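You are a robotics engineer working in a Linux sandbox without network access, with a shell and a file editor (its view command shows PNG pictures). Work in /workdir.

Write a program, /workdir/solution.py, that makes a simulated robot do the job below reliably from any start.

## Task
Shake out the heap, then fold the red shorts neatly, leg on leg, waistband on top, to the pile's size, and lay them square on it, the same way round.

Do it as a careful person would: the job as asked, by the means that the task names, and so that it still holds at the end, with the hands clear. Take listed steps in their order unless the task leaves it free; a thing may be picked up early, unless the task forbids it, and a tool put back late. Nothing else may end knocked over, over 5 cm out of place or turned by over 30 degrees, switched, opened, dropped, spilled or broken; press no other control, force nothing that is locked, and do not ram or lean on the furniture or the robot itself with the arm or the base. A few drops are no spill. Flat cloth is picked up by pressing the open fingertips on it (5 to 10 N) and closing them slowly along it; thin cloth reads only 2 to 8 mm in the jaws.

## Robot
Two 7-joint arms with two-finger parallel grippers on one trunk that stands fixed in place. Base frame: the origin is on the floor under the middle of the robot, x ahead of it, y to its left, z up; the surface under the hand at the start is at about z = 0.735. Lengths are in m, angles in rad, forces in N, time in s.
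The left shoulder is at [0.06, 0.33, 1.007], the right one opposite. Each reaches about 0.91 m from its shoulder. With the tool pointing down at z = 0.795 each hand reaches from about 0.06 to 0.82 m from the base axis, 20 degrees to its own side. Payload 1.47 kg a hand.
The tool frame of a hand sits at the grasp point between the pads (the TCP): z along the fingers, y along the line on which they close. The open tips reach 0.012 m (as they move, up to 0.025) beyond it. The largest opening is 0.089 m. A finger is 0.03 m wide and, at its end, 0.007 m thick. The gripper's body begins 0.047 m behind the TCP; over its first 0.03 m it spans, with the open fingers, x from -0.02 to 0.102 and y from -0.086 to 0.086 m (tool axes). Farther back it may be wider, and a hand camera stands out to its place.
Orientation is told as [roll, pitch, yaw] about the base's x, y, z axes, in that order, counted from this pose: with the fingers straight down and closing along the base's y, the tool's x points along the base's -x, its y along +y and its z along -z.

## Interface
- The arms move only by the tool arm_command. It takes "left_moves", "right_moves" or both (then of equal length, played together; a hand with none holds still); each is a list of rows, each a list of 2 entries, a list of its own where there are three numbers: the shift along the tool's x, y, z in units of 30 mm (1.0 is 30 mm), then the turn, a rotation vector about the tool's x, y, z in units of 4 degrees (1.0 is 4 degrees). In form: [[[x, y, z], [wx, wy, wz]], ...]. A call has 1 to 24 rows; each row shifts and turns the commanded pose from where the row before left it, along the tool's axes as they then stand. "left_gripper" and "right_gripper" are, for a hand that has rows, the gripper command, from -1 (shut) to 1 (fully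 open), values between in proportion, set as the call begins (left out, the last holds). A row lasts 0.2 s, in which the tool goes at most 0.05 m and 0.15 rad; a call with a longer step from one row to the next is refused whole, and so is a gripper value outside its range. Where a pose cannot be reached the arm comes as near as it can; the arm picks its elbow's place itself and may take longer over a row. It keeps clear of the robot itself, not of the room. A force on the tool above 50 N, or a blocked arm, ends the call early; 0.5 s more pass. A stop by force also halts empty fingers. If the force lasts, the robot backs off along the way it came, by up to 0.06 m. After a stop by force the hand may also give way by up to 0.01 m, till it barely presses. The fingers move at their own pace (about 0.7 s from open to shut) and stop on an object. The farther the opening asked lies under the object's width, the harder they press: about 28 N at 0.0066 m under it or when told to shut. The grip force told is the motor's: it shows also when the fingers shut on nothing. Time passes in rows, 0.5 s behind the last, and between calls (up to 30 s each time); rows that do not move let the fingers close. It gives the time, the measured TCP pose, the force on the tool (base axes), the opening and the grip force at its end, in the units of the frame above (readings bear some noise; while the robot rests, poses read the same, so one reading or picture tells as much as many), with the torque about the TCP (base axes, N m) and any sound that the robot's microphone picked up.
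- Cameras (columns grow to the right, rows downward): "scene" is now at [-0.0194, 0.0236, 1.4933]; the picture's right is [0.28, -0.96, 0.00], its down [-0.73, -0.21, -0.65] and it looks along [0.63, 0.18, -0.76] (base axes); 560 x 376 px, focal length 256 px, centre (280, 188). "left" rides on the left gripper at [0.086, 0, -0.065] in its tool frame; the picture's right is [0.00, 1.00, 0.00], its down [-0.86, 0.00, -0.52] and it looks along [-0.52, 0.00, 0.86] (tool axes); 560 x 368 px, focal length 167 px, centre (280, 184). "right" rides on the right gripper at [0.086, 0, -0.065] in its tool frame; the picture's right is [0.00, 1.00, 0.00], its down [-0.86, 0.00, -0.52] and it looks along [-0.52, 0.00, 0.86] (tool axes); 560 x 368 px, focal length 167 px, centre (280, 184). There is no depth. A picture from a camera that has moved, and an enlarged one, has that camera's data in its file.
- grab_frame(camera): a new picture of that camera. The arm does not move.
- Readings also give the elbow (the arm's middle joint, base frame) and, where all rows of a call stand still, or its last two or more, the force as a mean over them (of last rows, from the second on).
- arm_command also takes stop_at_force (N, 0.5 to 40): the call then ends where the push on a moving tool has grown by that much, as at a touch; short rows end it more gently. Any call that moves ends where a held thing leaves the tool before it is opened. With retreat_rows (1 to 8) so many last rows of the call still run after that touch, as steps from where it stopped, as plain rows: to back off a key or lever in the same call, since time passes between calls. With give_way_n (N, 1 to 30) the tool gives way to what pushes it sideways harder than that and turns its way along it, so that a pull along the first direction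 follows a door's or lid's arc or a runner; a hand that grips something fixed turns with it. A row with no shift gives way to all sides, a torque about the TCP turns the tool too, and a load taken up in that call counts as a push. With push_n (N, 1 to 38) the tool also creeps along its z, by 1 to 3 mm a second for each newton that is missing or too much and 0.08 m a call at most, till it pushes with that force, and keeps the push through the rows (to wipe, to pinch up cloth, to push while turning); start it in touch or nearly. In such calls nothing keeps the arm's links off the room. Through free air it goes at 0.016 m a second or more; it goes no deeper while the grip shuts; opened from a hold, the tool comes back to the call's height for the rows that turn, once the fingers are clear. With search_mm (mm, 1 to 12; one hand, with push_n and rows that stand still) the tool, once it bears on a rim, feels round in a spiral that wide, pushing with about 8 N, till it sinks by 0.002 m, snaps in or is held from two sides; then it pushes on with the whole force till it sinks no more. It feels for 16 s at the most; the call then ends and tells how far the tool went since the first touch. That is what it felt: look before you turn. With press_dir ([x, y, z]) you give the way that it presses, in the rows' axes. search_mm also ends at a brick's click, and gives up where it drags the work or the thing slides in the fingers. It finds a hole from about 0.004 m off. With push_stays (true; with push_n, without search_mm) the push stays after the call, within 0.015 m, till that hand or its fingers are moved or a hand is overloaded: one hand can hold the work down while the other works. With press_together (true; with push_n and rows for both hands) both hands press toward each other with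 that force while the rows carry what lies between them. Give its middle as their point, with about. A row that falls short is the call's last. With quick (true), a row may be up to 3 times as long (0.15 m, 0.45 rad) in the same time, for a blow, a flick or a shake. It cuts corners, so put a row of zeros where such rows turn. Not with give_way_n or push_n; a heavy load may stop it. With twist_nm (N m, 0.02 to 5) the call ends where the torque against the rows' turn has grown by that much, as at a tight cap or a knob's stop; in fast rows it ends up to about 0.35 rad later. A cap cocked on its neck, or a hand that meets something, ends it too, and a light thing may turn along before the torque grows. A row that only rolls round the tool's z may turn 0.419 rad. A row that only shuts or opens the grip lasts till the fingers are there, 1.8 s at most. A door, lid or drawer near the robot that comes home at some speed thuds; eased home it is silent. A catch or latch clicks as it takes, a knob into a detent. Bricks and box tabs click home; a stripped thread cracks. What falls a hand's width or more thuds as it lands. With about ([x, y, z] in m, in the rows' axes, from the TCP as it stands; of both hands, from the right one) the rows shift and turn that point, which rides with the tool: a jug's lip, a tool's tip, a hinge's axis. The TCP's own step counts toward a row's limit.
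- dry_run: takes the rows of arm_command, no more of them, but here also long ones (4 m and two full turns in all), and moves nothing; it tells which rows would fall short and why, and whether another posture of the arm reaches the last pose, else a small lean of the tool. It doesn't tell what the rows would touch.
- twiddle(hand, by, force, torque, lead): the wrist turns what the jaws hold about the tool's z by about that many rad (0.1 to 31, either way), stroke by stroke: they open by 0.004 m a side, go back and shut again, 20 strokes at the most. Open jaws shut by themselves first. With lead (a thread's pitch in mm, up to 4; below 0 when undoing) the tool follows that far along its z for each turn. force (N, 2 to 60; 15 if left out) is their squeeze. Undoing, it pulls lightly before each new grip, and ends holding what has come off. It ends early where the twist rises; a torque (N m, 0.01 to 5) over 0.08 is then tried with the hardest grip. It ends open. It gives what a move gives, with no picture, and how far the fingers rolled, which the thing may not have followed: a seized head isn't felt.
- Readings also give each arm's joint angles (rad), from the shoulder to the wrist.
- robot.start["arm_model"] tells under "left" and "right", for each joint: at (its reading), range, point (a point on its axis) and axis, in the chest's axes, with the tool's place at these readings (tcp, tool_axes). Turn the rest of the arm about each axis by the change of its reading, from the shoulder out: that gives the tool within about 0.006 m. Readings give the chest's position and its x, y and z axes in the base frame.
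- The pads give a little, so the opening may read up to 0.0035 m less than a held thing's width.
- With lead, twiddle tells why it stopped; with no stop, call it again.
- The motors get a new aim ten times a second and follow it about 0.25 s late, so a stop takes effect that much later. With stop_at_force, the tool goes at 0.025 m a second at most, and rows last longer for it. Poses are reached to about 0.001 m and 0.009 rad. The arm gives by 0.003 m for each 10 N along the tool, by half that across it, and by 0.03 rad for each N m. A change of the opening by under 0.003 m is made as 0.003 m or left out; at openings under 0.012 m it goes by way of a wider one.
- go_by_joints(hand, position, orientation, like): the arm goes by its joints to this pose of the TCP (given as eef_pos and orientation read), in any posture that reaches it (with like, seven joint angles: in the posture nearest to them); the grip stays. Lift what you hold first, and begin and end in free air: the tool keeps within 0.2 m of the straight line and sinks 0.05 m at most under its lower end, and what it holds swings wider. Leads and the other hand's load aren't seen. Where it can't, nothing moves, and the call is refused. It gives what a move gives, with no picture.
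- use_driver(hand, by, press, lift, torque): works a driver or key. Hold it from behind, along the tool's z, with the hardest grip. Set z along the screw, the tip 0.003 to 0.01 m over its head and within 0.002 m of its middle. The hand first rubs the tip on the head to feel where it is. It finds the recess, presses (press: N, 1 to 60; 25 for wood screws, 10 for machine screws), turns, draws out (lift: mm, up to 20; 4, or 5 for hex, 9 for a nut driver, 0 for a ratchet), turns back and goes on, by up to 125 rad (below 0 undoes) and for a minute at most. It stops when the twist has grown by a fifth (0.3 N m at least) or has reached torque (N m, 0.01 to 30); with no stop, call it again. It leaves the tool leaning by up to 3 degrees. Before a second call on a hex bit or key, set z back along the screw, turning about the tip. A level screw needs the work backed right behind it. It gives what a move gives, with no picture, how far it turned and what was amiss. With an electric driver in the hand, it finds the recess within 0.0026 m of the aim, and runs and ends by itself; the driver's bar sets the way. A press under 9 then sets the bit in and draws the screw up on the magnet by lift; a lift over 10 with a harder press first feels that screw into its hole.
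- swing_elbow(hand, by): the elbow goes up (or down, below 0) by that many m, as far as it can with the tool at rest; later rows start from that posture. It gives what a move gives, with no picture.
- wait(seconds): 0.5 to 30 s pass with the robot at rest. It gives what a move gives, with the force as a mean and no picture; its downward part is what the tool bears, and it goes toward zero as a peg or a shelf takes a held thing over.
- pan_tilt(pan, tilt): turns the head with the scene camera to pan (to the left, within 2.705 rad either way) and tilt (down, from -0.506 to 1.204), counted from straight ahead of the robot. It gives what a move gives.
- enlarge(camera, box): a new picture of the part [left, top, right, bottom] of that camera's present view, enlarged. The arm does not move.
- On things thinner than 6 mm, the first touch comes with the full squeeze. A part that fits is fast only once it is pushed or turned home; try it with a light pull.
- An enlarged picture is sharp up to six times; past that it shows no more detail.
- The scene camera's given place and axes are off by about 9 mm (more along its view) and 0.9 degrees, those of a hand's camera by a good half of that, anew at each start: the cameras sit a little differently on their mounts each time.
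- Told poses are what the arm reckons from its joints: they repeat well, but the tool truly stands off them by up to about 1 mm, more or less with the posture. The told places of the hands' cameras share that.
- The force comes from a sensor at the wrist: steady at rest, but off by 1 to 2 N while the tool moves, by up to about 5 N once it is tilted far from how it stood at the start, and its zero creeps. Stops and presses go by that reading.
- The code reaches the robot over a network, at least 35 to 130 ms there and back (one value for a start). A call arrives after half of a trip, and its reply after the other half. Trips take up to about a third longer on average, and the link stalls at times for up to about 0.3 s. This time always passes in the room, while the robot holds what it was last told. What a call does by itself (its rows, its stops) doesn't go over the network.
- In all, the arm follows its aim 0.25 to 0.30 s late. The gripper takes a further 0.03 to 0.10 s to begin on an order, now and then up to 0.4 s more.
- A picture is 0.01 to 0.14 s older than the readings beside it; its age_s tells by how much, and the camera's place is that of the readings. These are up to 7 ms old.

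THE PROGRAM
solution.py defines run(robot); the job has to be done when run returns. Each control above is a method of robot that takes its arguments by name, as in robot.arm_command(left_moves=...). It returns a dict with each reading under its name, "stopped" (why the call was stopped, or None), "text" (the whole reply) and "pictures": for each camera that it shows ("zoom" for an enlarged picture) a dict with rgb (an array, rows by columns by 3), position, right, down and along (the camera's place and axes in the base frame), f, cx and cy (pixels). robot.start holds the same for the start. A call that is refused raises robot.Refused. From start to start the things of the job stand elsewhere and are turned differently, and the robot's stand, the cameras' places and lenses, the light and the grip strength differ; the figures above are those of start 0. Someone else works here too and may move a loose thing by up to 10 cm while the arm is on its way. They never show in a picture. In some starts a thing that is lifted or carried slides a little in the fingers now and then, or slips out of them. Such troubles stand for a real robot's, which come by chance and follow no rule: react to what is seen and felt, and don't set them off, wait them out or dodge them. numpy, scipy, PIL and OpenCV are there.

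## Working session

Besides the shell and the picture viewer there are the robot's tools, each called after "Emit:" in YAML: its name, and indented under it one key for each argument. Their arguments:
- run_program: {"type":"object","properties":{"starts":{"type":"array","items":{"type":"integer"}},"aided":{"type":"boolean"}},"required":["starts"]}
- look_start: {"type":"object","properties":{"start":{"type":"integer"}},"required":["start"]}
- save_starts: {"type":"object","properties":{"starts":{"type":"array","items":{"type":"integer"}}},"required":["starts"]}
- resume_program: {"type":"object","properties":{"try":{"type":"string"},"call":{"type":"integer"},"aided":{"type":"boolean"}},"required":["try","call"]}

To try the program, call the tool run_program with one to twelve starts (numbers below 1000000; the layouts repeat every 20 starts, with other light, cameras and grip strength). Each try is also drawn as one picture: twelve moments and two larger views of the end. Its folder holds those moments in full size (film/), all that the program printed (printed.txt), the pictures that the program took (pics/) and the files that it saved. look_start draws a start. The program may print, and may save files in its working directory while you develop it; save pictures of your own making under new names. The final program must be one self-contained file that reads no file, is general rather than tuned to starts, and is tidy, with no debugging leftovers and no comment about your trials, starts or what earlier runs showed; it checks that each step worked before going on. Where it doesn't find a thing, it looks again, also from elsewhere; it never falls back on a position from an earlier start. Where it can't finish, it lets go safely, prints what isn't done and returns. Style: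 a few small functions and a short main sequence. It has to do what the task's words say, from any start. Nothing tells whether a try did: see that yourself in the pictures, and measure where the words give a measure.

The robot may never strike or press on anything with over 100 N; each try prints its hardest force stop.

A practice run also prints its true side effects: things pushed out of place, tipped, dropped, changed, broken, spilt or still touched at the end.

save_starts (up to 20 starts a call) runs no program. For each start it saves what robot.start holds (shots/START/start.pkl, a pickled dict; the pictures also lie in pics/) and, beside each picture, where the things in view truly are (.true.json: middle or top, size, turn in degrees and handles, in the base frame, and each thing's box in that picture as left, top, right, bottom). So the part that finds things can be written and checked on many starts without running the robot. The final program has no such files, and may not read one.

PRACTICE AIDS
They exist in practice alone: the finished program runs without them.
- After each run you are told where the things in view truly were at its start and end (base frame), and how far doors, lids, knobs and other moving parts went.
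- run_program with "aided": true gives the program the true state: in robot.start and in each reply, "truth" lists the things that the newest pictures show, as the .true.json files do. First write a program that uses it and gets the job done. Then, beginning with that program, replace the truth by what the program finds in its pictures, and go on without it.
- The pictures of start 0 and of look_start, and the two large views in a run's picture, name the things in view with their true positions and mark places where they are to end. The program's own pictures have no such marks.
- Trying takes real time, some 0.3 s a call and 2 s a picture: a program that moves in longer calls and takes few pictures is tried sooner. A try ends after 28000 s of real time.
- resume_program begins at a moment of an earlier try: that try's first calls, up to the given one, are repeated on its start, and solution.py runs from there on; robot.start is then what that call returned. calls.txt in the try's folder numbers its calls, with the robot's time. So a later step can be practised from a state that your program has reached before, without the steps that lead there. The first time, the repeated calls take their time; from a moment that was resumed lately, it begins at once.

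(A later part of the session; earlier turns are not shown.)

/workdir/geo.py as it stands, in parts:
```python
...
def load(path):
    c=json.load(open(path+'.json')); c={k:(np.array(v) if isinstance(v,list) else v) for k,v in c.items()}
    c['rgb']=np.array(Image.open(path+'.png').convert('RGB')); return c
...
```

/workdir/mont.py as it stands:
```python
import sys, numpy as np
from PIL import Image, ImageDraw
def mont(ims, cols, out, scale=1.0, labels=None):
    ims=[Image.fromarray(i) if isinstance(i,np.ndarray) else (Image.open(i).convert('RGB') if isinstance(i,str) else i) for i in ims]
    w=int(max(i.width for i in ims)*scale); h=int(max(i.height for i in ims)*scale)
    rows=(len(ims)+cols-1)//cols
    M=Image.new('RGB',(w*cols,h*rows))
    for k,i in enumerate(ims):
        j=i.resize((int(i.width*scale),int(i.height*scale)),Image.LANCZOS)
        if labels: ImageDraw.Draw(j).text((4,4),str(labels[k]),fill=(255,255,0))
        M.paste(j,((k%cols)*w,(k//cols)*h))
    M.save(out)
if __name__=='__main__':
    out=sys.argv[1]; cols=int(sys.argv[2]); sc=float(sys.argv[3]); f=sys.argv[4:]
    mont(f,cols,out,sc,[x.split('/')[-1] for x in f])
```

```bash
cd /workdir && cat variant.py dev.py build.sh && cat pf.py st.py sq.py sl.py big.py
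```

```text
def _variant(n):
    V.update(short=[5, 9][n % 2], cross=[1.0, 0.4][n // 2 % 2], taut=[6, 4][n in (1, 4, 9, 14, 16)])
    _log('variant', n, V)


# ---- development wrapper ----
import inspect as _inspect, pickle as _pickle, time as _time, traceback as _tb
_LOG = open('log.txt', 'w'); _T0 = _time.time(); _S = dict(n=0, k=0, truth=None, t=0)
def _log(*a):
    print(*a, file=_LOG, flush=True)
class _Over(Exception): pass
class _Proxy:
    def __init__(s, robot): s._r = robot; s.start = robot.start; s.Refused = robot.Refused; _S['truth'] = robot.start.get('truth'); _S['now'] = robot.start
    def __getattr__(s, name):
        f = getattr(s._r, name)
        def call(**kw):
            tag = '/'.join(x.function for x in _inspect.stack(0)[1:7][::-1] if x.function not in ('run', '_run', 'send', '<module>', 'zoom', 'view', 'wrapped', '_shorts', '_pile') )[-48:]
            if _S['t'] > SIM_LIMIT: raise _Over()
            r = f(**kw); _S['n'] += 1
            if r.get('truth'): _S['truth'] = r['truth']
            if 'left_eef_pos' in r:
                _S['t'] = r['t'] - s.start['t']; _S['now'] = r
                a = Arms(s); a.now = r
                _log(f"#{_S['n']} [{tag}] t={r['t']} w={_time.time()-_T0:.0f}", *[f"{h[0]}:{np.round(a.pose(h),3).tolist()} F={r[h+'_wrist_force']} op={r[h+'_opening']}" for h in HANDS], (r.get('stopped') or '')[:150])
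                _log('        q', np.round(r['left_joint angles'], 1).tolist(), np.round(r['right_joint angles'], 1).tolist())
            else: _log(f"#{_S['n']} [{tag}] {name}")
            if name == 'enlarge': _S['zoom'] = r['pictures']['zoom']
            return r
        return call
def _keep(self, name, mask=None):
    _S['k'] += 1
    t = _S['truth'] or []
    for x in t:
        if 'football' in x['name']: _log('     truth', {k: v for k, v in x.items() if k in ('own_corners', 'neck', 'lies_open', 'top_z')})
    _log('     pile', [(x['centre'], x['yaw']) for x in t if 'folded' in x['name']])
    _pickle.dump(dict(cam=corrected(_S['zoom'], self.error), truth=t, mask=None if mask is None else np.packbits(mask), n=_S['n'],
                      now={k: v for k, v in _S['now'].items() if k not in ('pictures', 'truth', 'text')},
                      scene={k: (np.packbits(v) if k in ('table', 'pile') else v) for k, v in vars(self).items() if k not in ('robot', 'camera')}),
                 open(f"look{_S['k']:02d}_{name}.pkl", 'wb'))
_shorts0, _pile0 = Scene.shorts, Scene.measure_pile
def _shorts(self, *a, **k):
    m = None
    try:
        m = _shorts0(self, *a, **k); return m
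    finally: _keep(self, _inspect.stack(0)[1].function, m)
def _pile(self, *a, **k):
    try: return _pile0(self, *a, **k)
    finally: _keep(self, 'pile')
Scene.shorts, Scene.measure_pile = _shorts, _pile
_scene0 = Scene.__init__
def _scene(self, *a): _S['scene'] = self; _scene0(self, *a)
Scene.__init__ = _scene
def _snap(name):
    sc = _S.get('scene')
    if sc is None or not hasattr(sc, 'pile_left'): return
    if 'shake' in name or 'stay' in name: sc.zoom(np.array([60, 0]), np.array([500, 340]))
    else: sc.view([sc.near - 0.02, sc.pile_left - (0.45 if any(x.function == 'fold_onto_pile' for x in _inspect.stack(0)) else 0.1)], [sc.near + 0.62, sc.left])
    _keep(sc, name)
def _after(cls, fn, callers):
    f0 = getattr(cls, fn)
    def wrapped(self, *a, **k):
        who = _inspect.stack(0)[1].function
        if who == 'shake_taut': who = _inspect.stack(0)[2].function
        try: return f0(self, *a, **k)
        finally:
            if who in callers and _S['t'] <= SIM_LIMIT: _snap(f'x_{who}_{fn}')
    setattr(cls, fn, wrapped)
_after(Arms, 'pinch', ('pinch_inner_hems', 'pinch_in_line'))
_after(Arms, 'let_go', ('release',))
_after(Arms, 'shake', ('fold_leg_on_leg', 'fold_onto_pile'))
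_after(Arms, 'stay', ('fold_onto_pile',))
_KEYS = {(0.355, 0.165): 0, (0.435, 0.158): 1, (0.384, 0.26): 2, (0.425, 0.183): 3, (0.384, 0.079): 4, (0.446, 0.124): 5, (0.467, 0.269): 6, (0.451, 0.103): 7, (0.388, 0.252): 8, (0.404, 0.226): 9, (0.383, 0.081): 10, (0.427, 0.178): 11, (0.442, 0.139): 12, (0.428, 0.175): 13, (0.433, 0.163): 14, (0.431, 0.167): 15, (0.419, 0.195): 16, (0.452, 0.316): 17, (0.405, 0.225): 18, (0.429, 0.173): 19}
def _start_no(robot):
    p = robot.start['left_eef_pos']
    k = min(_KEYS, key=lambda k: abs(k[0] - p[0]) + abs(k[1] - p[1]))
    return _KEYS[k]
_init0 = Setback.__init__
def _init(self, *a): _log('!!! SETBACK', *a); _init0(self, *a)
Setback.__init__ = _init
_run = run
def run(robot):
    _variant(_start_no(robot))
    try: _run(_Proxy(robot)); print('returned at', _S['t'])
    except _Over: print('time limit')
    except Exception: _log(_tb.format_exc()); print(_tb.format_exc()[-400:])
#!/bin/bash
cd /workdir; (cat core.py; echo "SIM_LIMIT = ${1:-330}"; cat variant.py dev.py) > solution.py; python3 -m py_compile solution.py && echo built
"""pile-frame views: pf.py cols z globs"""
import pickle,sys,glob,numpy as np,cv2,geo
from mont import mont
def frame(cam,o,a,z,lo=(-0.06,-0.36),hi=(0.34,0.06),res=0.0009):
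    u=np.array([np.cos(a),np.sin(a)]); v=np.array([-u[1],u[0]])
    V,U=np.meshgrid(np.arange(hi[1],lo[1],-res),np.arange(hi[0],lo[0],-res))
    P=np.dstack([o[0]+U*u[0]+V*v[0],o[1]+U*u[1]+V*v[1],np.full_like(U,z)])
    px=geo.project(cam,P.reshape(-1,3)).reshape(*U.shape,2).astype(np.float32)-0.5
    im=cv2.remap(cam['rgb'],px,None,cv2.INTER_CUBIC); im=np.clip((im.astype(float)-15)*1.5,0,255).astype(np.uint8)
    pix=lambda p:(int((hi[1]-p[1])/res),int((hi[0]-p[0])/res))
    for a_ in np.arange(-0.05,0.6,0.05):
        for b in np.arange(-0.35,0.06,0.05): cv2.circle(im,pix((a_,b)),1,(0,0,255),-1)
    return im,pix,lambda p:np.array([(p[:2]-o)@u,(p[:2]-o)@v])
def true_pile(f):
    import os
    for g in [f]+sorted(glob.glob(os.path.dirname(f)+'/look*.pkl'))[::-1]:
        p=[t for t in pickle.load(open(g,'rb'))['truth'] if 'folded' in t['name'] and t['centre'][2]>0.75]
        if p: break
    a=np.radians(p[0]['yaw']+90); u=np.array([np.cos(a),np.sin(a)]); v=np.array([-u[1],u[0]])
    return np.array(p[0]['centre'][:2])-0.139*u+0.1585*v,a
if __name__=='__main__':
    ims=[];lab=[]
    for f in [x for a in sys.argv[3:] for x in sorted(glob.glob(a))]:
        d=pickle.load(open(f,'rb')); o,a=true_pile(f); im,pix,loc=frame(d['cam'],o,a,float(sys.argv[2]))
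        cv2.rectangle(im,pix((0,0)),pix((0.278,-0.317)),(255,255,0),1)
        t=[t for t in d['truth'] if 'football' in t['name']]
        if t and np.linalg.norm(loc(np.array(t[0]['centre'])))<0.3:
            for n,p in zip('HhwWn++++',t[0]['own_corners']+[t[0]['neck']]+t[0]['corners']):
                q=pix(loc(np.array(p))); cv2.circle(im,q,2,(0,255,0),-1); cv2.putText(im,n+f' {(p[2]-0.767)*1000:.0f}',(q[0]+4,q[1]),0,0.4,(0,255,255),1)
        ims.append(im); lab.append(f[5:-4].replace('start','').replace('look',''))
    mont(ims,int(sys.argv[1]),'view/a.png',1.0,lab)
"""geometry of the crosswise fold by stage, in the frame of the two hands (mm): along fold line from L, and distance from it"""
import glob,pickle,sys,re,numpy as np
from pf import true_pile
for r in sorted(glob.glob(sys.argv[1]),key=lambda x:int(x.split('start')[-1].split('_')[0])):
    fs=sorted(glob.glob(r+'/look*')); D=[pickle.load(open(f,'rb')) for f in fs]
    for i in [j for j,f in enumerate(fs) if 'folded_piece' in f]:
        print(r[5:],[l for l in open(r+'/log.txt') if l.startswith('variant')][0].strip()[8:])
        log=[l for l in open(r+'/log.txt') if l.startswith('#') and int(l[1:].split()[0])>D[i]['n']]
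        g=[l for l in log if 'gather/stay' in l][:12]
        P=lambda l,h:np.array(eval(re.search(h+r':(\[.*?\])',l).group(1)))[:3]
        Ls=[l for l in g if float(re.search(r'l:.*?op=([\d.]+)',l).group(1))<0.02]; Rs=[l for l in Ls if float(re.search(r'r:.*?op=([\d.]+)',l).group(1))<0.02]
        if not Rs: continue
        for j in range(i,min(len(fs),i+9)):
            d=D[j]; name=fs[j].split('look')[1][3:-4]
            if j>i and ('folded_piece' in name or 'drag' in name or 'grasp' in name): break
            t=[t for t in d['truth'] if 'football' in t['name']]
            if not t or j==i+1: continue
            t=t[0]; L,R=np.array(d['now']['left_eef_pos']),np.array(d['now']['right_eef_pos'])
            if j==i: L,R=P(Ls[0],'l'),P(Rs[0],'r')
            if np.linalg.norm(L-R)>0.5:
                o,a=true_pile(fs[j]); L=np.r_[o,0.767]; R=L+0.2*np.array([np.sin(a),-np.cos(a),0]); name='FINAL(pile frame)'
            v=(R-L)/np.linalg.norm(R-L); u=np.cross([0,0,1],v)
            s=' '.join(f"{n}({(p-L)@v*1e3:4.0f},{(p-L)@u*1e3:4.0f},{(p-L)[2]*1e3:4.0f})" for n,p in zip('HhwWn',np.array(t['own_corners']+[t['neck']])))
            c=np.array(t['corners'])-L
            print(f"  {name[:22]:22} w={np.linalg.norm(L-R)*1e3:3.0f} {s} box v {(c@v).min()*1e3:.0f}..{(c@v).max()*1e3:.0f} u {(c@u).min()*1e3:.0f}..{(c@u).max()*1e3:.0f} top {t['top_z']} op {d['now']['left_opening']} {d['now']['right_opening']}")
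import sys,glob,re
for r in sorted(glob.glob(sys.argv[1]),key=lambda x:int(x.split('start')[-1].split('_')[0])):
    out=[]; t=0
    for l in open(r+'/log.txt'):
        m=re.search(r'\] t=([\d.]+)',l)
        if m: t=float(m.group(1))
        if l.startswith('!!!'): out.append(f'!{t:.0f}:'+l[12:32].strip())
        m=re.match(r'#(\d+) \[(.*)/shorts\] enlarge',l) or re.match(r'#(\d+) \[(\w*)shorts\] enlarge',l)
        if m: out.append(f"{m.group(2).split('/')[-1][:6]}#{m.group(1)}@{t:.0f}")
    print(r[5:],' '.join(out))
"""montage of the logged looks: sl.py cols scale globs..."""
import sys,glob,pickle,numpy as np,cv2,geo
from mont import mont
def onplane(c,uv,z):
    uv=np.asarray(uv,float); d=c['along']+(uv[...,:1]-c['cx'])/c['f']*c['right']+(uv[...,1:]-c['cy'])/c['f']*c['down']
    return c['position']+d*((z-c['position'][2])/d[...,2:])
def crop(d,res=0.0025,pile=False):
    s=d['scene']; box=(s['near']-0.08,s['near']+0.64,s['pile_left']-0.12,s['pile_left']+0.86); z=0.74
    if pile:
        c=s['pile_corner']; box=(c[0]-0.14,c[0]+0.40,c[1]-0.48,c[1]+0.255); res=res*0.75; z=0.767
    o=geo.top(d['cam'],*box,res,z=z,grid=0.1)
    t=[t for t in d['truth'] if 'football' in t['name']]
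    if t:
        for n,p in zip(['H','h','w','W','n'],t[0]['own_corners']+[t[0]['neck']]):
            q=onplane(d['cam'],geo.project(d['cam'],p),z)
            u=(int((box[3]-q[1])/res),int((box[1]-q[0])/res)); cv2.circle(o,u,2,(0,255,0),-1); cv2.putText(o,n,(u[0]+4,u[1]),0,0.5,(0,255,255),1)
    return o
if __name__=='__main__':
    f=[x for a in sys.argv[3:] for x in sorted(glob.glob(a))]
    if not any('pile' in a for a in sys.argv[3:]): f=[x for x in f if not(('01_pile' in x) or 'grasp_heap' in x)]
    mont([crop(pickle.load(open(x,'rb')),pile=x.endswith('_pile.pkl')) for x in f],int(sys.argv[1]),'view/a.png',float(sys.argv[2]),[x[9:-4].replace('start','').replace('look','') for x in f])
import pickle,sys,glob,geo,numpy as np,cv2
from mont import mont
from sl import onplane
ims=[];lab=[]
cols=int(sys.argv[1]); res=float(sys.argv[2]); half=float(sys.argv[3])
for f in [x for a in sys.argv[4:] for x in sorted(glob.glob(a))]:
    d=pickle.load(open(f,'rb')); t=[t for t in d['truth'] if 'football' in t['name']]
    if not t: continue
    t=t[0]; P=np.array(t['own_corners']+[t['neck']]); c=np.mean(t['corners'],0); z=0.742 if c[2]<0.76 else 0.775
    box=(c[0]-half,c[0]+half,c[1]-half,c[1]+half)
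    o=geo.top(d['cam'],*box,res,z=z,grid=0.05); o=np.clip((o.astype(float)-15)*1.5,0,255).astype(np.uint8)
    for n,p in zip('HhwWn',P):
        q=onplane(d['cam'],geo.project(d['cam'],p),z); u=(int((box[3]-q[1])/res),int((box[1]-q[0])/res)); cv2.circle(o,u,2,(0,255,0),-1); cv2.putText(o,n,(u[0]+4,u[1]),0,0.5,(0,255,255),1)
    ims.append(o); lab.append(f[5:-4].replace('start','').replace('look','')+f" open {t['lies_open']} top {t['top_z']}")
mont(ims,cols,'view/a.png',1.0,lab)
```

```bash
cd /workdir && sed -n 310,365p core.py; python3 sq.py 'runs/012*'; python3 st.py 'runs/012*'
```

```text
    return lambda error: (finger_end(project(corrected(picture, error), tips), direction, 0.018 * scale) - seen) / scale


class Scene:
    """What the head camera tells about the table, the pile and the shorts."""

    def __init__(self, robot, arms):
        self.robot, self.error = robot, np.zeros(6)
        robot.pan_tilt(pan=0.1, tilt=0.9)
        self.camera = robot.grab_frame(camera="scene")["pictures"]["scene"]
        self.calibrate(arms)
        arms.park()
        self.survey()

    def zoom(self, low, high):
        box = np.clip([*low, *high], 0, self.camera["rgb"].shape[1::-1] * 2).astype(int).tolist()
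        return corrected(self.robot.enlarge(camera="scene", box=box)["pictures"]["zoom"], self.error)

    def calibrate(self, arms):
        """Find how the camera sits on its mount by showing it the fingertips."""
        misfits = []
        for left, right in (([0.45, 0.42, 0.91], [0.42, -0.02, 0.93]), ([0.62, 0.2, 0.93], [0.6, -0.2, 0.91]),
                            ([0.42, 0.1, 0.93], [0.42, -0.42, 0.91])):
            arms.move({"left": [*left, -1.1, 0.4, -0.8], "right": [*right, 1.1, 0.4, 0.8]}, grip=SHUT)
            for hand in HANDS:
                at = project(self.camera, arms.place(hand) + arms.axes(hand).apply([0, 0, 0.01]))
                misfits.append(fingertip_misfit(self.zoom(at - [47, 31], at + [47, 31]), arms.place(hand), arms.axes(hand)))
        self.error = least_squares(
            lambda error: np.concatenate([error[:3] / 0.006, error[3:] / 0.01] + [f(error) / 0.0015 for f in misfits]),
            np.zeros(6), loss="soft_l1").x

    def survey(self):
        """Find the table, the pile as the right one of the two red things on it, and the free lane beside it."""
        top = from_above(corrected(self.robot.grab_frame(camera="scene")["pictures"]["scene"], self.error), TABLE)
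        free = table_top(top)
        outline = cv2.convexHull(points(free).astype(np.float32))[:, 0]
        self.table, self.near, self.left = filled(outline), outline[:, 0].min(), outline[:, 1].max()
        things = patches(red(top) & self.table, 0.01)[:2]
        require(len(things) == 2, "the heap and the pile are not both in view")
        self.pile = min(things, key=lambda thing: points(thing)[:, 1].mean())
        self.pile_left = points(self.pile)[:, 1].max()
        taken = (free == 0) & (abs(MAP_X - self.near - 0.44) < 0.08) & (MAP_Y > self.pile_left + 0.35)
        self.lane = (self.pile_left + MAP_Y[taken].min()) / 2
        self.measure_pile()

    def view(self, low, high):
        pixels = project(self.camera, [[x, y, TABLE] for x in (low[0], high[0]) for y in (low[1], high[1])])
        return self.zoom(pixels.min(0), pixels.max(0))

    def measure_pile(self):
        """The middle of the pile's folded edge, and the direction from there to its waistband."""
        pile = points(self.pile)
        picture = self.view(pile.min(0) - 0.05, pile.max(0) + 0.05)
        found = patches(red(from_above(picture, TABLE + 0.005)) & red(from_above(picture, PILE_TOP)), 0.02)
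        footprint = points(max(found, key=lambda part: (part & self.pile).sum()))
        self.pile_angle = np.radians((cv2.minAreaRect(footprint.astype(np.float32))[2] + 45) % 90 - 45 + 2.3)
012_start0 grasp_#17@19 drag_o#23@40 drag_o#32@61 shake_#41@85 drag_o#52@114 drag_o#61@139 drag_o#72@166 shake_#81@188 draw_n#83@190 shake_#93@215 draw_n#95@216 shake_#105@244 pinch_#114@261
012_start1 grasp_#17@23 drag_o#23@42 drag_o#32@64 shake_#41@88 drag_o#53@118 shake_#62@142 draw_n#64@144 shake_#74@170 draw_n#76@172 shake_#86@199 draw_n#88@201 shake_#98@229 draw_n#100@231 shake_#112@262 draw_n#114@264 shake_#124@289
012_start2 grasp_#17@22 !35:the cloth slipped fr grasp_#23@41 drag_o#29@63 drag_o#38@85 shake_#47@110 shake_#57@135 pinch_#66@153 !171:an arm did not get t drag_o#84@194 drag_o#94@216 drag_o#103@238 drag_o#114@266 shake_#123@290
012_start3 grasp_#17@19 drag_o#23@36 drag_o#32@57 shake_#41@78 draw_n#43@80 shake_#53@105 draw_n#55@106 shake_#67@140 pinch_#76@156 folded#101@205
012_start4 grasp_#17@20 drag_o#23@42 drag_o#32@64 shake_#41@90 shake_#51@121 shake_#62@151 shake_#74@189 shake_#84@214 shake_#95@242 drag_o#107@272
012_start5 grasp_#17@20 drag_o#23@42 drag_o#32@64 shake_#41@86 drag_o#53@119 shake_#62@145 drag_o#76@186 drag_o#85@210 shake_#94@237 draw_n#96@239 shake_#106@268 draw_n#108@270
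012_start6 grasp_#16@18 drag_o#22@35 drag_o#31@55 drag_o#40@76 shake_#49@98 draw_n#51@99 shake_#62@125 draw_n#64@127 shake_#77@164 pinch_#86@179 pinch_#94@191 folded#118@238
012_start7 grasp_#17@22 drag_o#23@40 drag_o#32@62 shake_#42@85 shake_#53@113 pinch_#62@130 folded#88@181
012_start8 grasp_#17@21 drag_o#23@40 drag_o#32@62 shake_#41@85 drag_o#52@119 drag_o#61@141 shake_#70@164 draw_n#72@166 shake_#82@190 draw_n#84@191 shake_#96@221 pinch_#105@239 pinch_#113@251
012_start9 grasp_#17@23 drag_o#23@44 drag_o#32@65 shake_#41@89 drag_o#52@121 drag_o#61@142 shake_#70@164 shake_#80@190 draw_n#82@191 shake_#92@216 shake_#102@239 shake_#113@268
012_start14 grasp_#17@20 drag_o#23@38 drag_o#32@61 shake_#42@88 shake_#52@117 draw_n#54@119 shake_#66@150 pinch_#75@167 pinch_#83@180 folded#105@227
012_start16 grasp_#17@18 drag_o#23@39 drag_o#32@59 shake_#41@86 drag_o#54@124 shake_#63@146 draw_n#65@147 shake_#75@176 draw_n#77@178 shake_#87@201 pinch_#96@218 folded#119@266
012_start3 3 {'taut': 6, 'narrow': 0.12, 'short': 9, 'waist': 0.028, 'cross': 0.4, 'side': 0.035}
  folded_piece           w=198 H( 244,-195, -15) h( 237,-198, -23) w( 166, 277, -26) W( 158, 258,   4) n( -17, 265, -12) box v -19..250 u -198..279 top 0.769 op 0.0576 0.0579
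  x_pinch_in_line_pinch  w=196 H( 216,-177, -13) h( 207,-183, -24) w( 190, 259, -31) W( 183, 230,   1) n(  14, 268,  -9) box v -41..225 u -183..268 top 0.779 op 0.0067 0.009
  x_fold_onto_pile_shake w=194 H( 221, -43,-199) h( 218, -15,-215) w( 182,   6,-290) W( 185,  57,-254) n(  16,  55,-274) box v -24..236 u -43..66 top 1.088 op 0.0064 0.007
  x_fold_onto_pile_stay  w=191 H( 224, -20,-196) h( 217,   5,-207) w( 166,  25,-272) W( 171,  73,-232) n(  11,  93,-240) box v -27..236 u -28..102 top 1.085 op 0.0064 0.0064
  x_release_let_go       w=190 H( 233, 129, -40) h( 229, 161, -36) w( 183, 257, -54) W( 188, 238,  -9) n(  12, 271, -21) box v -7..238 u -26..271 top 0.815 op 0.0314 0.0317
  FINAL(pile frame)      w=200 H( 255, 157,   1) h( 251, 189,   5) w( 207, 286, -12) W( 222, 253,  31) n(  48, 300,  28) box v 12..254 u -5..300 top 0.811 op 0.0579 0.0576
012_start6 6 {'taut': 6, 'narrow': 0.12, 'short': 5, 'waist': 0.028, 'cross': 0.4, 'side': 0.035}
  folded_piece           w=207 H( 264,-196, -21) h( 240,-210, -13) w( 161, 243,   5) W( 161, 270, -21) n(  -5, 272,   3) box v -5..274 u -194..277 top 0.771 op 0.0581 0.0575
  x_pinch_in_line_pinch  w=204 H( 230,-193, -22) h( 206,-191, -11) w( 167, 219,   1) W( 164, 260, -24) n(  -0, 270, -15) box v -24..237 u -190..270 top 0.783 op 0.0061 0.0068
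  x_fold_onto_pile_shake w=200 H(  32, -34,-329) h( 220, -22,-210) w( 156,  73,-234) W(  13,  53,-315) n(  -7,  86,-268) box v -50..235 u -50..56 top 1.09 op 0.0061 0.0051
  x_fold_onto_pile_stay  w=201 H(  39, -34,-321) h( 234, -22,-205) w( 160,  85,-225) W(  21,  60,-307) n(   5,  99,-257) box v -48..246 u -31..71 top 1.087 op 0.0061 0.0051
  x_release_let_go       w=202 H(  39, 223, -73) h( 226, 161, -40) w( 167, 232, -20) W(  35, 285, -63) n(  -7, 263, -37) box v -60..249 u -19..257 top 0.807 op 0.0309 0.0313
012_start7 7 {'taut': 6, 'narrow': 0.12, 'short': 9, 'waist': 0.028, 'cross': 0.4, 'side': 0.035}
  folded_piece           w=168 H( 222,-193, -20) h( 200,-212, -29) w( 168, 238, -23) W( 140, 238, -14) n( -19, 288, -19) box v -46..213 u -212..288 top 0.777 op 0.0581 0.0581
  x_pinch_in_line_pinch  w=167 H( 195,-177, -23) h( 169,-208, -35) w( 184, 226, -29) W( 166, 221, -20) n(   8, 274, -11) box v -69..255 u -211..276 top 0.78 op 0.0091 0.0072
  x_fold_onto_pile_shake w=166 H( 210, -29,-201) h( 192,  -6,-246) w( 170,   5,-279) W( 164,  78,-259) n(  -1,  70,-280) box v -43..220 u -36..79 top 1.086 op 0.0065 0.0055
  x_fold_onto_pile_stay  w=163 H( 207, -30,-192) h( 191,  -3,-234) w( 170,  11,-265) W( 163,  92,-242) n(   4,  90,-267) box v -46..219 u -33..98 top 1.081 op 0.0065 0.0055
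  x_release_let_go       w=162 H( 210, 133, -35) h( 202, 197, -37) w( 178, 245, -38) W( 183, 234,  -4) n(   9, 274, -16) box v -23..216 u -16..275 top 0.817 op 0.0312 0.0307
  FINAL(pile frame)      w=200 H( 231, 164,   6) h( 222, 228,   4) w( 198, 276,   4) W( 206, 260,  38) n(  36, 300,  30) box v 5..233 u -1..303 top 0.816 op 0.0581 0.0581
012_start14 14 {'taut': 4, 'narrow': 0.12, 'short': 5, 'waist': 0.028, 'cross': 0.4, 'side': 0.035}
  folded_piece           w=209 H( 234,-178, -16) h( 268,-165, -26) w( 151, 282, -23) W( 138, 251,   1) n( -36, 268,   2) box v -36..280 u -173..282 top 0.777 op 0.0575 0.0584
  x_pinch_in_line_pinch  w=206 H( 213,-155, -18) h( 249,-156, -26) w( 162, 273, -34) W( 150, 240,  -6) n( -25, 273, -19) box v -25..261 u -154..273 top 0.778 op 0.0088 0.008
  x_fold_onto_pile_shake w=203 H( 203, -30,-173) h( 244,  -4,-181) w( 153,  12,-301) W( 156,  58,-251) n( -14,  63,-284) box v -10..254 u -32..72 top 1.094 op 0.0069 0.0069
  x_fold_onto_pile_stay  w=202 H( 227, -20,-174) h( 252, -13,-175) w( 148,   9,-298) W( 158,  63,-242) n(  -6,  83,-266) box v -16..261 u -20..92 top 1.086 op 0.0064 0.0069
  x_release_let_go       w=201 H( 225, 121, -39) h( 254, 127, -39) w( 150, 266, -71) W( 151, 254, -17) n( -28, 273, -58) box v -28..248 u -6..274 top 0.806 op 0.0312 0.0308
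  FINAL(pile frame)      w=200 H( 158, 147,   2) h( 186, 154,   2) w(  79, 290, -30) W(  81, 274,  25) n( -98, 291, -16) box v -98..181 u 0..299 top 0.804 op 0.0573 0.0575
012_start16 16 {'taut': 4, 'narrow': 0.12, 'short': 5, 'waist': 0.028, 'cross': 1.0, 'side': 0.035}
```

```bash
cd /workdir && ls runs/012_start3 runs/012_start6 runs/012_start1; nproc; python3 pf.py 4 0.78 'runs/012_start3/look01_pile.pkl' 'runs/012_start7/look01_pile.pkl' $(ls runs/012_start3/look*_pile.pkl | tail -1) $(ls runs/012_start7/look*_pile.pkl | tail -1)
```

```text
runs/012_start1:
calls.txt
film
film.png
log.txt
look01_pile.pkl
look02_grasp_heap.pkl
look03_drag_out.pkl
look04_drag_out.pkl
look05_shake_out.pkl
look06_drag_out.pkl
look07_shake_out.pkl
look08_draw_near.pkl
look09_shake_out.pkl
look10_draw_near.pkl
look11_shake_out.pkl
look12_draw_near.pkl
look13_shake_out.pkl
look14_draw_near.pkl
look15_shake_out.pkl
look16_draw_near.pkl
look17_shake_out.pkl
look18_draw_near.pkl
pics
printed.txt
solution.py

runs/012_start3:
calls.txt
film
film.png
log.txt
look01_pile.pkl
look02_grasp_heap.pkl
look03_drag_out.pkl
look04_drag_out.pkl
look05_shake_out.pkl
look06_draw_near.pkl
look07_shake_out.pkl
look08_draw_near.pkl
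look09_shake_out.pkl
look10_pinch_inner_hems.pkl
look11_x_pinch_inner_hems_pinch.pkl
look12_x_pinch_in_line_pinch.pkl
look13_x_fold_leg_on_leg_shake.pkl
look14_x_release_let_go.pkl
look15_folded_piece.pkl
look16_pile.pkl
look17_x_pinch_in_line_pinch.pkl
look18_x_fold_onto_pile_shake.pkl
look19_x_fold_onto_pile_stay.pkl
look20_x_release_let_go.pkl
look21_pile.pkl
pics
printed.txt
solution.py

runs/012_start6:
calls.txt
film
film.png
log.txt
look01_pile.pkl
look02_grasp_heap.pkl
look03_drag_out.pkl
look04_drag_out.pkl
look05_drag_out.pkl
look06_shake_out.pkl
look07_draw_near.pkl
look08_shake_out.pkl
look09_draw_near.pkl
look10_shake_out.pkl
look11_pinch_inner_hems.pkl
look12_pinch_inner_hems.pkl
look13_x_pinch_inner_hems_pinch.pkl
look14_x_pinch_in_line_pinch.pkl
look15_x_fold_leg_on_leg_shake.pkl
look16_x_release_let_go.pkl
look17_folded_piece.pkl
look18_pile.pkl
look19_x_pinch_in_line_pinch.pkl
look20_x_fold_onto_pile_shake.pkl
look21_x_fold_onto_pile_stay.pkl
look22_x_release_let_go.pkl
pics
printed.txt
solution.py
2
```

View /workdir/view/a.png

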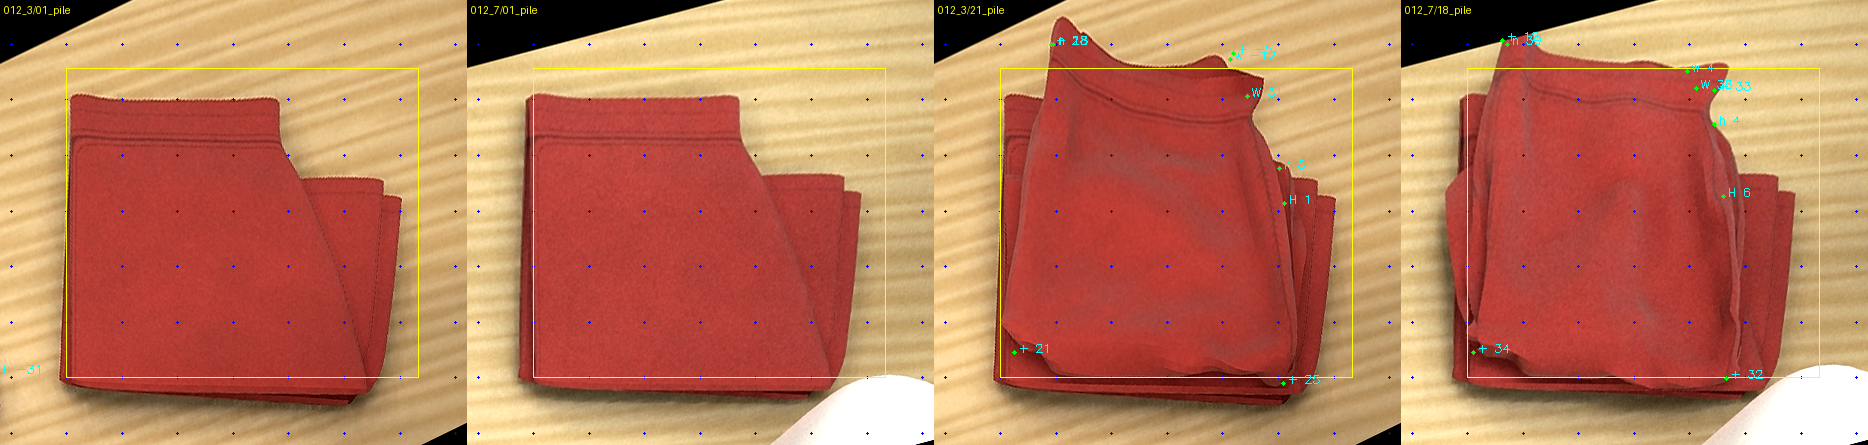

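```bash
cd /workdir && python3 -c "
import pickle
for f in ['runs/012_start3/look21_pile.pkl','runs/012_start3/look15_folded_piece.pkl','runs/012_start3/look09_shake_out.pkl']:
    d=pickle.load(open(f,'rb'))
    for t in d['truth']: 
        if 'short' in t['name']: print(t)
    print()
"; cat runs/012_start3/printed.txt; python3 big.py 4 0.0014 0.33 runs/012_start3/look09* runs/012_start3/look1[1245]* runs/012_start3/look17* runs/012_start14/*folded* runs/012_start6/*folded*
```

```text
{'name': 'red football shorts', 'centre': [0.544, -0.305, 0.779], 'corners': [[0.375, -0.368, 0.792], [0.669, -0.427, 0.762], [0.733, -0.276, 0.785], [0.484, -0.15, 0.788]], 'top_z': 0.811, 'own_corners': [[0.527, -0.424, 0.768], [0.558, -0.431, 0.772], [0.665, -0.423, 0.755], [0.628, -0.426, 0.798]], 'lies_open': 0.29, 'neck': [0.732, -0.278, 0.795]}
{'name': 'folded red shorts', 'centre': [0.543, -0.327, 0.759], 'size': [0.317, 0.278, 0.016], 'yaw': -110.0, 'tilt': 0, 'foot_top_z': [0.751, 0.767]}
{'name': 'folded red shorts', 'centre': [0.548, -0.313, 0.743], 'size': [0.317, 0.278, 0.016], 'yaw': -113.0, 'tilt': 0, 'foot_top_z': [0.732, 0.753]}

{'name': 'red football shorts', 'centre': [0.565, 0.109, 0.742], 'corners': [[0.423, 0.351, 0.737], [0.507, -0.126, 0.747], [0.691, -0.112, 0.763], [0.692, 0.327, 0.737]], 'top_z': 0.769, 'own_corners': [[0.429, 0.348, 0.75], [0.436, 0.351, 0.742], [0.507, -0.124, 0.739], [0.515, -0.105, 0.769]], 'lies_open': 0.48, 'neck': [0.69, -0.112, 0.753]}
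{'name': 'folded red shorts', 'centre': [0.543, -0.327, 0.759], 'size': [0.317, 0.278, 0.016], 'yaw': -110.0, 'tilt': 0, 'foot_top_z': [0.751, 0.767]}
{'name': 'folded red shorts', 'centre': [0.548, -0.313, 0.743], 'size': [0.317, 0.278, 0.016], 'yaw': -113.0, 'tilt': 0, 'foot_top_z': [0.732, 0.753]}

{'name': 'red football shorts', 'centre': [0.549, 0.114, 0.741], 'corners': [[0.333, 0.301, 0.755], [0.335, -0.082, 0.749], [0.783, -0.17, 0.747], [0.782, 0.304, 0.756]], 'top_z': 0.772, 'own_corners': [[0.724, 0.299, 0.736], [0.779, -0.16, 0.741], [0.337, -0.082, 0.76], [0.345, 0.295, 0.743]], 'lies_open': 0.87, 'neck': [0.34, 0.102, 0.756]}
{'name': 'folded red shorts', 'centre': [0.543, -0.327, 0.759], 'size': [0.317, 0.278, 0.016], 'yaw': -110.0, 'tilt': 0, 'foot_top_z': [0.751, 0.767]}
{'name': 'folded red shorts', 'centre': [0.548, -0.313, 0.743], 'size': [0.317, 0.278, 0.016], 'yaw': -113.0, 'tilt': 0, 'foot_top_z': [0.732, 0.753]}

returned at 261.2
```

View /workdir/view/a.png

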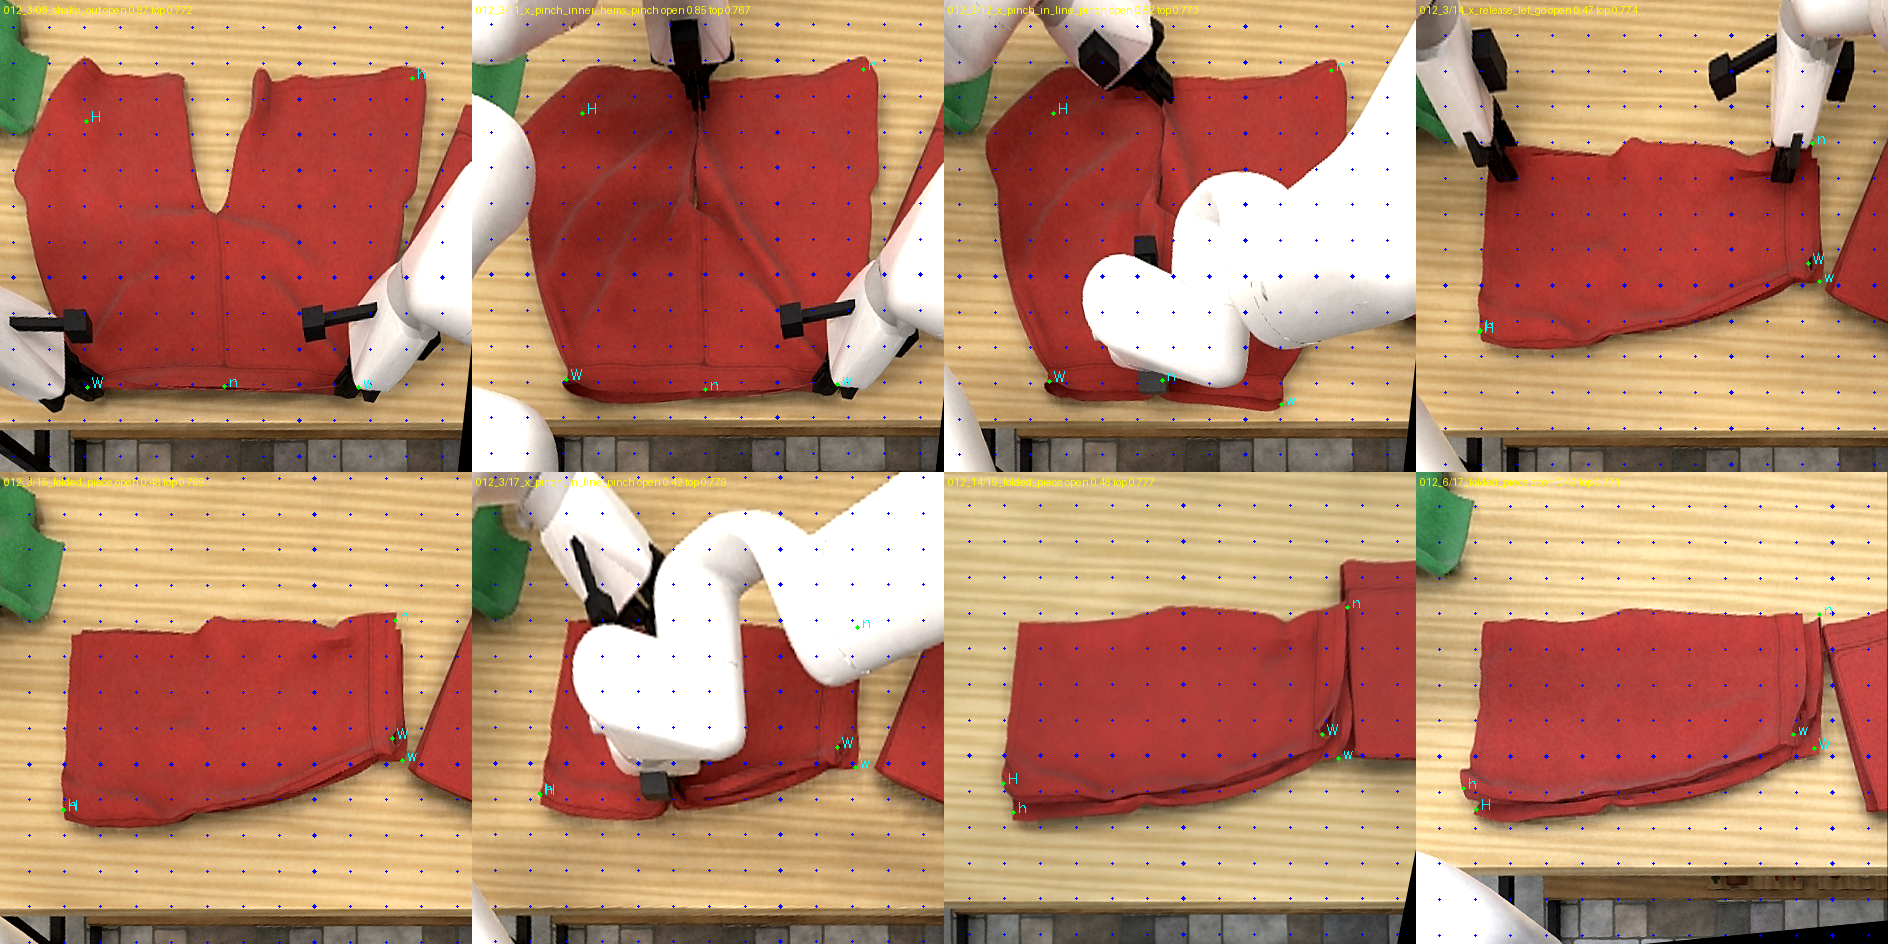

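```bash
cd /workdir && python3 sl.py 8 0.62 'runs/012_start1/*shake_out*' 'runs/012_start4/*shake_out*' 'runs/012_start5/*shake_out*' 'runs/012_start9/*shake_out*' 'runs/012_start0/*shake_out*' 'runs/012_start8/*shake_out*'
```

```text
(no output)
```

View /workdir/view/a.png

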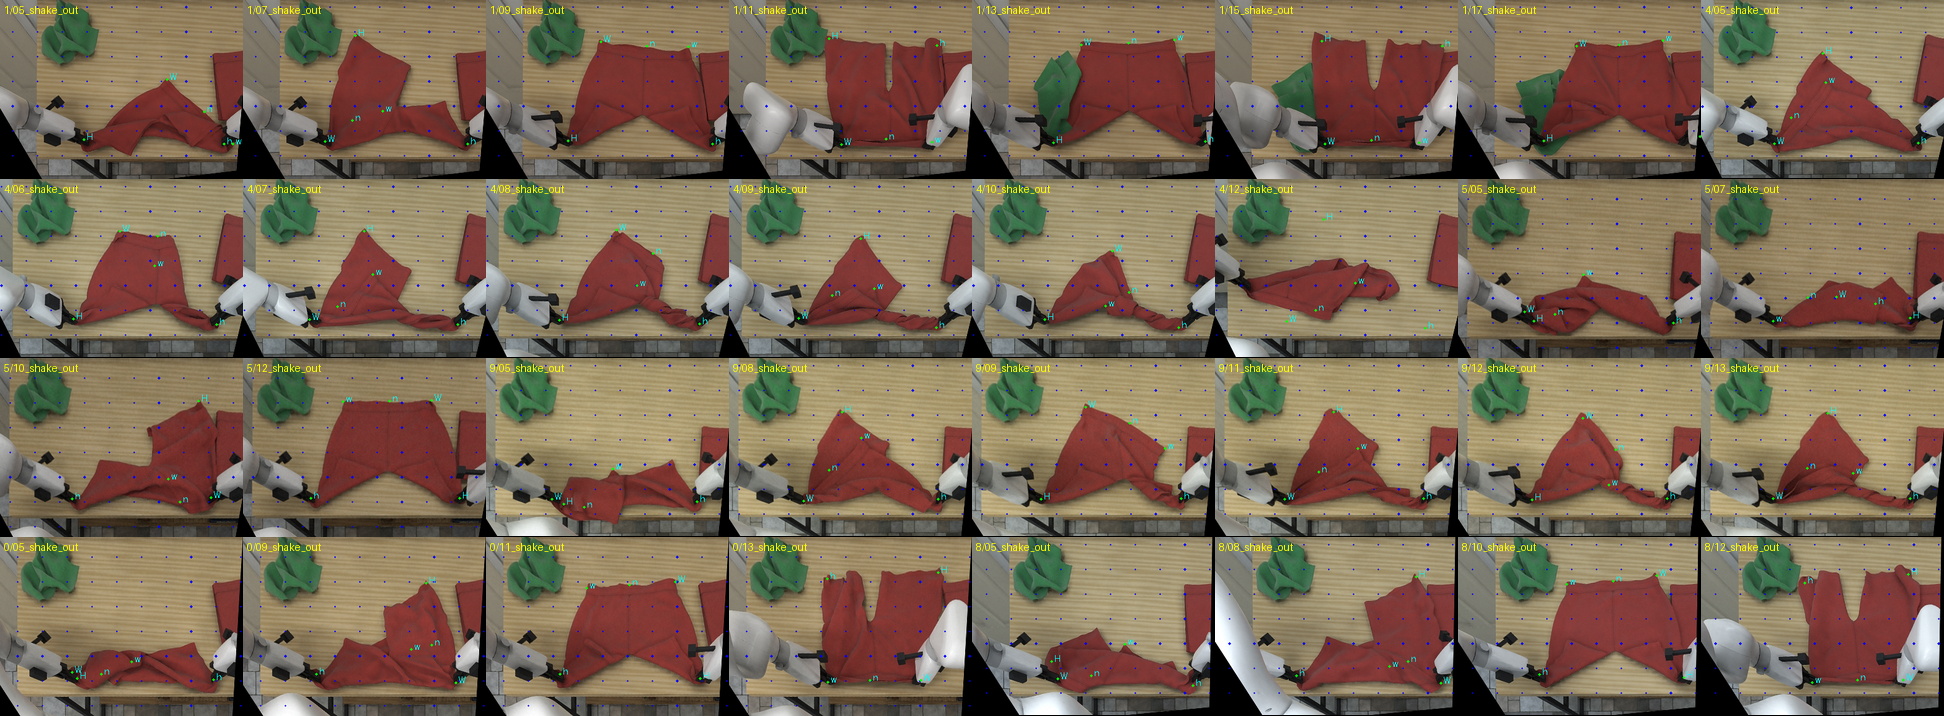

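```bash
cd /workdir && python3 sl.py 8 0.62 $(for s in 0 5 8 9 1 4 3 7 6 14 16 2; do ls runs/012_start$s/look*grasp_heap.pkl | head -0; ls runs/012_start$s/look*drag_out.pkl | head -2;  done); python3 - <<'E'
import glob,pickle,numpy as np
for s in [0,5,8,9,1,4,3,7,6,14,16,2]:
    out=[]
    for f in sorted(glob.glob(f'runs/012_start{s}/look*')):
        if not('drag_out' in f or 'shake_out' in f): continue
        d=pickle.load(open(f,'rb')); t=[t for t in d['truth'] if 'football' in t['name']][0]
        P=np.array(t['own_corners']); n=d['now']
        def held(h):
            if n[h+'_opening']>0.03: return '-'
            D=np.linalg.norm(P-n[h+'_eef_pos'],axis=1)
            return (''.join(c for c,x in zip('HhwW',D) if x<0.09) or '?')+f"{n[h+'_opening']*1000:.1f}"
        out.append(held('left')+'|'+held('right')+(f"({np.linalg.norm(np.subtract(n['left_eef_pos'],n['right_eef_pos'])):.2f})" if 'shake_out' in f else ''))
    print(s,'  '.join(out))
E
```

```text
0 ?6.2|-  HW3.9|-  HW3.9|h3.9(0.55)  ?2.7|-  W3.5|-  h3.1|-  h3.1|W3.5(0.55)  h3.1|H3.1(0.55)  w3.9|W2.3(0.34)
5 ?4.8|-  HW3.6|-  HW3.6|h4.3(0.55)  w3.6|-  w2.8|H3.6(0.55)  ?4.1|-  h3.6|-  h3.6|W4.3(0.55)  h3.6|H3.6(0.58)
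8 ?3.7|-  W4.7|-  W4.3|h5.6(0.55)  ?3.7|-  h4.0|-  h4.0|W3.1(0.55)  h4.0|H2.8(0.55)  w4.0|W3.1(0.34)
9 ?3.5|-  HW3.5|-  HW3.5|h3.5(0.55)  ?4.0|-  W2.9|-  W2.9|h4.5(0.55)  H3.5|h4.0(0.55)  W4.0|h4.0(0.55)  H4.0|h4.0(0.55)  W3.5|h4.0(0.55)
1 ?6.1|-  H4.0|-  H3.5|hw4.8(0.55)  W3.2|-  W3.2|h3.5(0.55)  H3.5|h3.5(0.57)  W4.5|w4.0(0.34)  H3.5|h3.2(0.58)  W8.8|w4.5(0.35)  H7.7|h2.9(0.55)
4 ?3.9|-  W4.4|-  W4.4|h3.9(0.55)  H2.9|h3.9(0.55)  W4.7|h3.9(0.55)  H3.9|h3.9(0.55)  W3.9|h3.9(0.55)  H3.1|h3.9(0.55)  W4.4|-  W4.4|h6.5(0.55)
3 ?5.8|-  H3.8|-  H3.8|w3.2(0.55)  H3.8|h3.2(0.56)  W10.9|w3.5(0.36)
7 ?4.8|-  H4.3|-  H4.3|h3.6(0.55)  W9.6|w3.1(0.36)
6 ?6.8|-  HW5.1|-  h4.1|-  h4.1|W2.7(0.55)  h4.1|H3.7(0.55)  w4.1|W3.1(0.35)
14 ?5.2|-  H4.1|-  H4.1|w3.2(0.55)  H4.1|h3.2(0.56)  W4.1|w4.1(0.36)
16 ?6.0|-  H4.3|-  H4.3|hw4.8(0.55)  W4.1|-  W4.1|h3.6(0.55)  H4.1|h3.6(0.57)  W4.3|w10.3(0.35)
2 ?4.4|-  h3.7|-  h3.7|H4.4(0.55)  w4.1|W10.4(0.35)  ?11.1|-  wW5.9|-  h3.7|-  H5.2|-  H4.8|w4.1(0.55)
```

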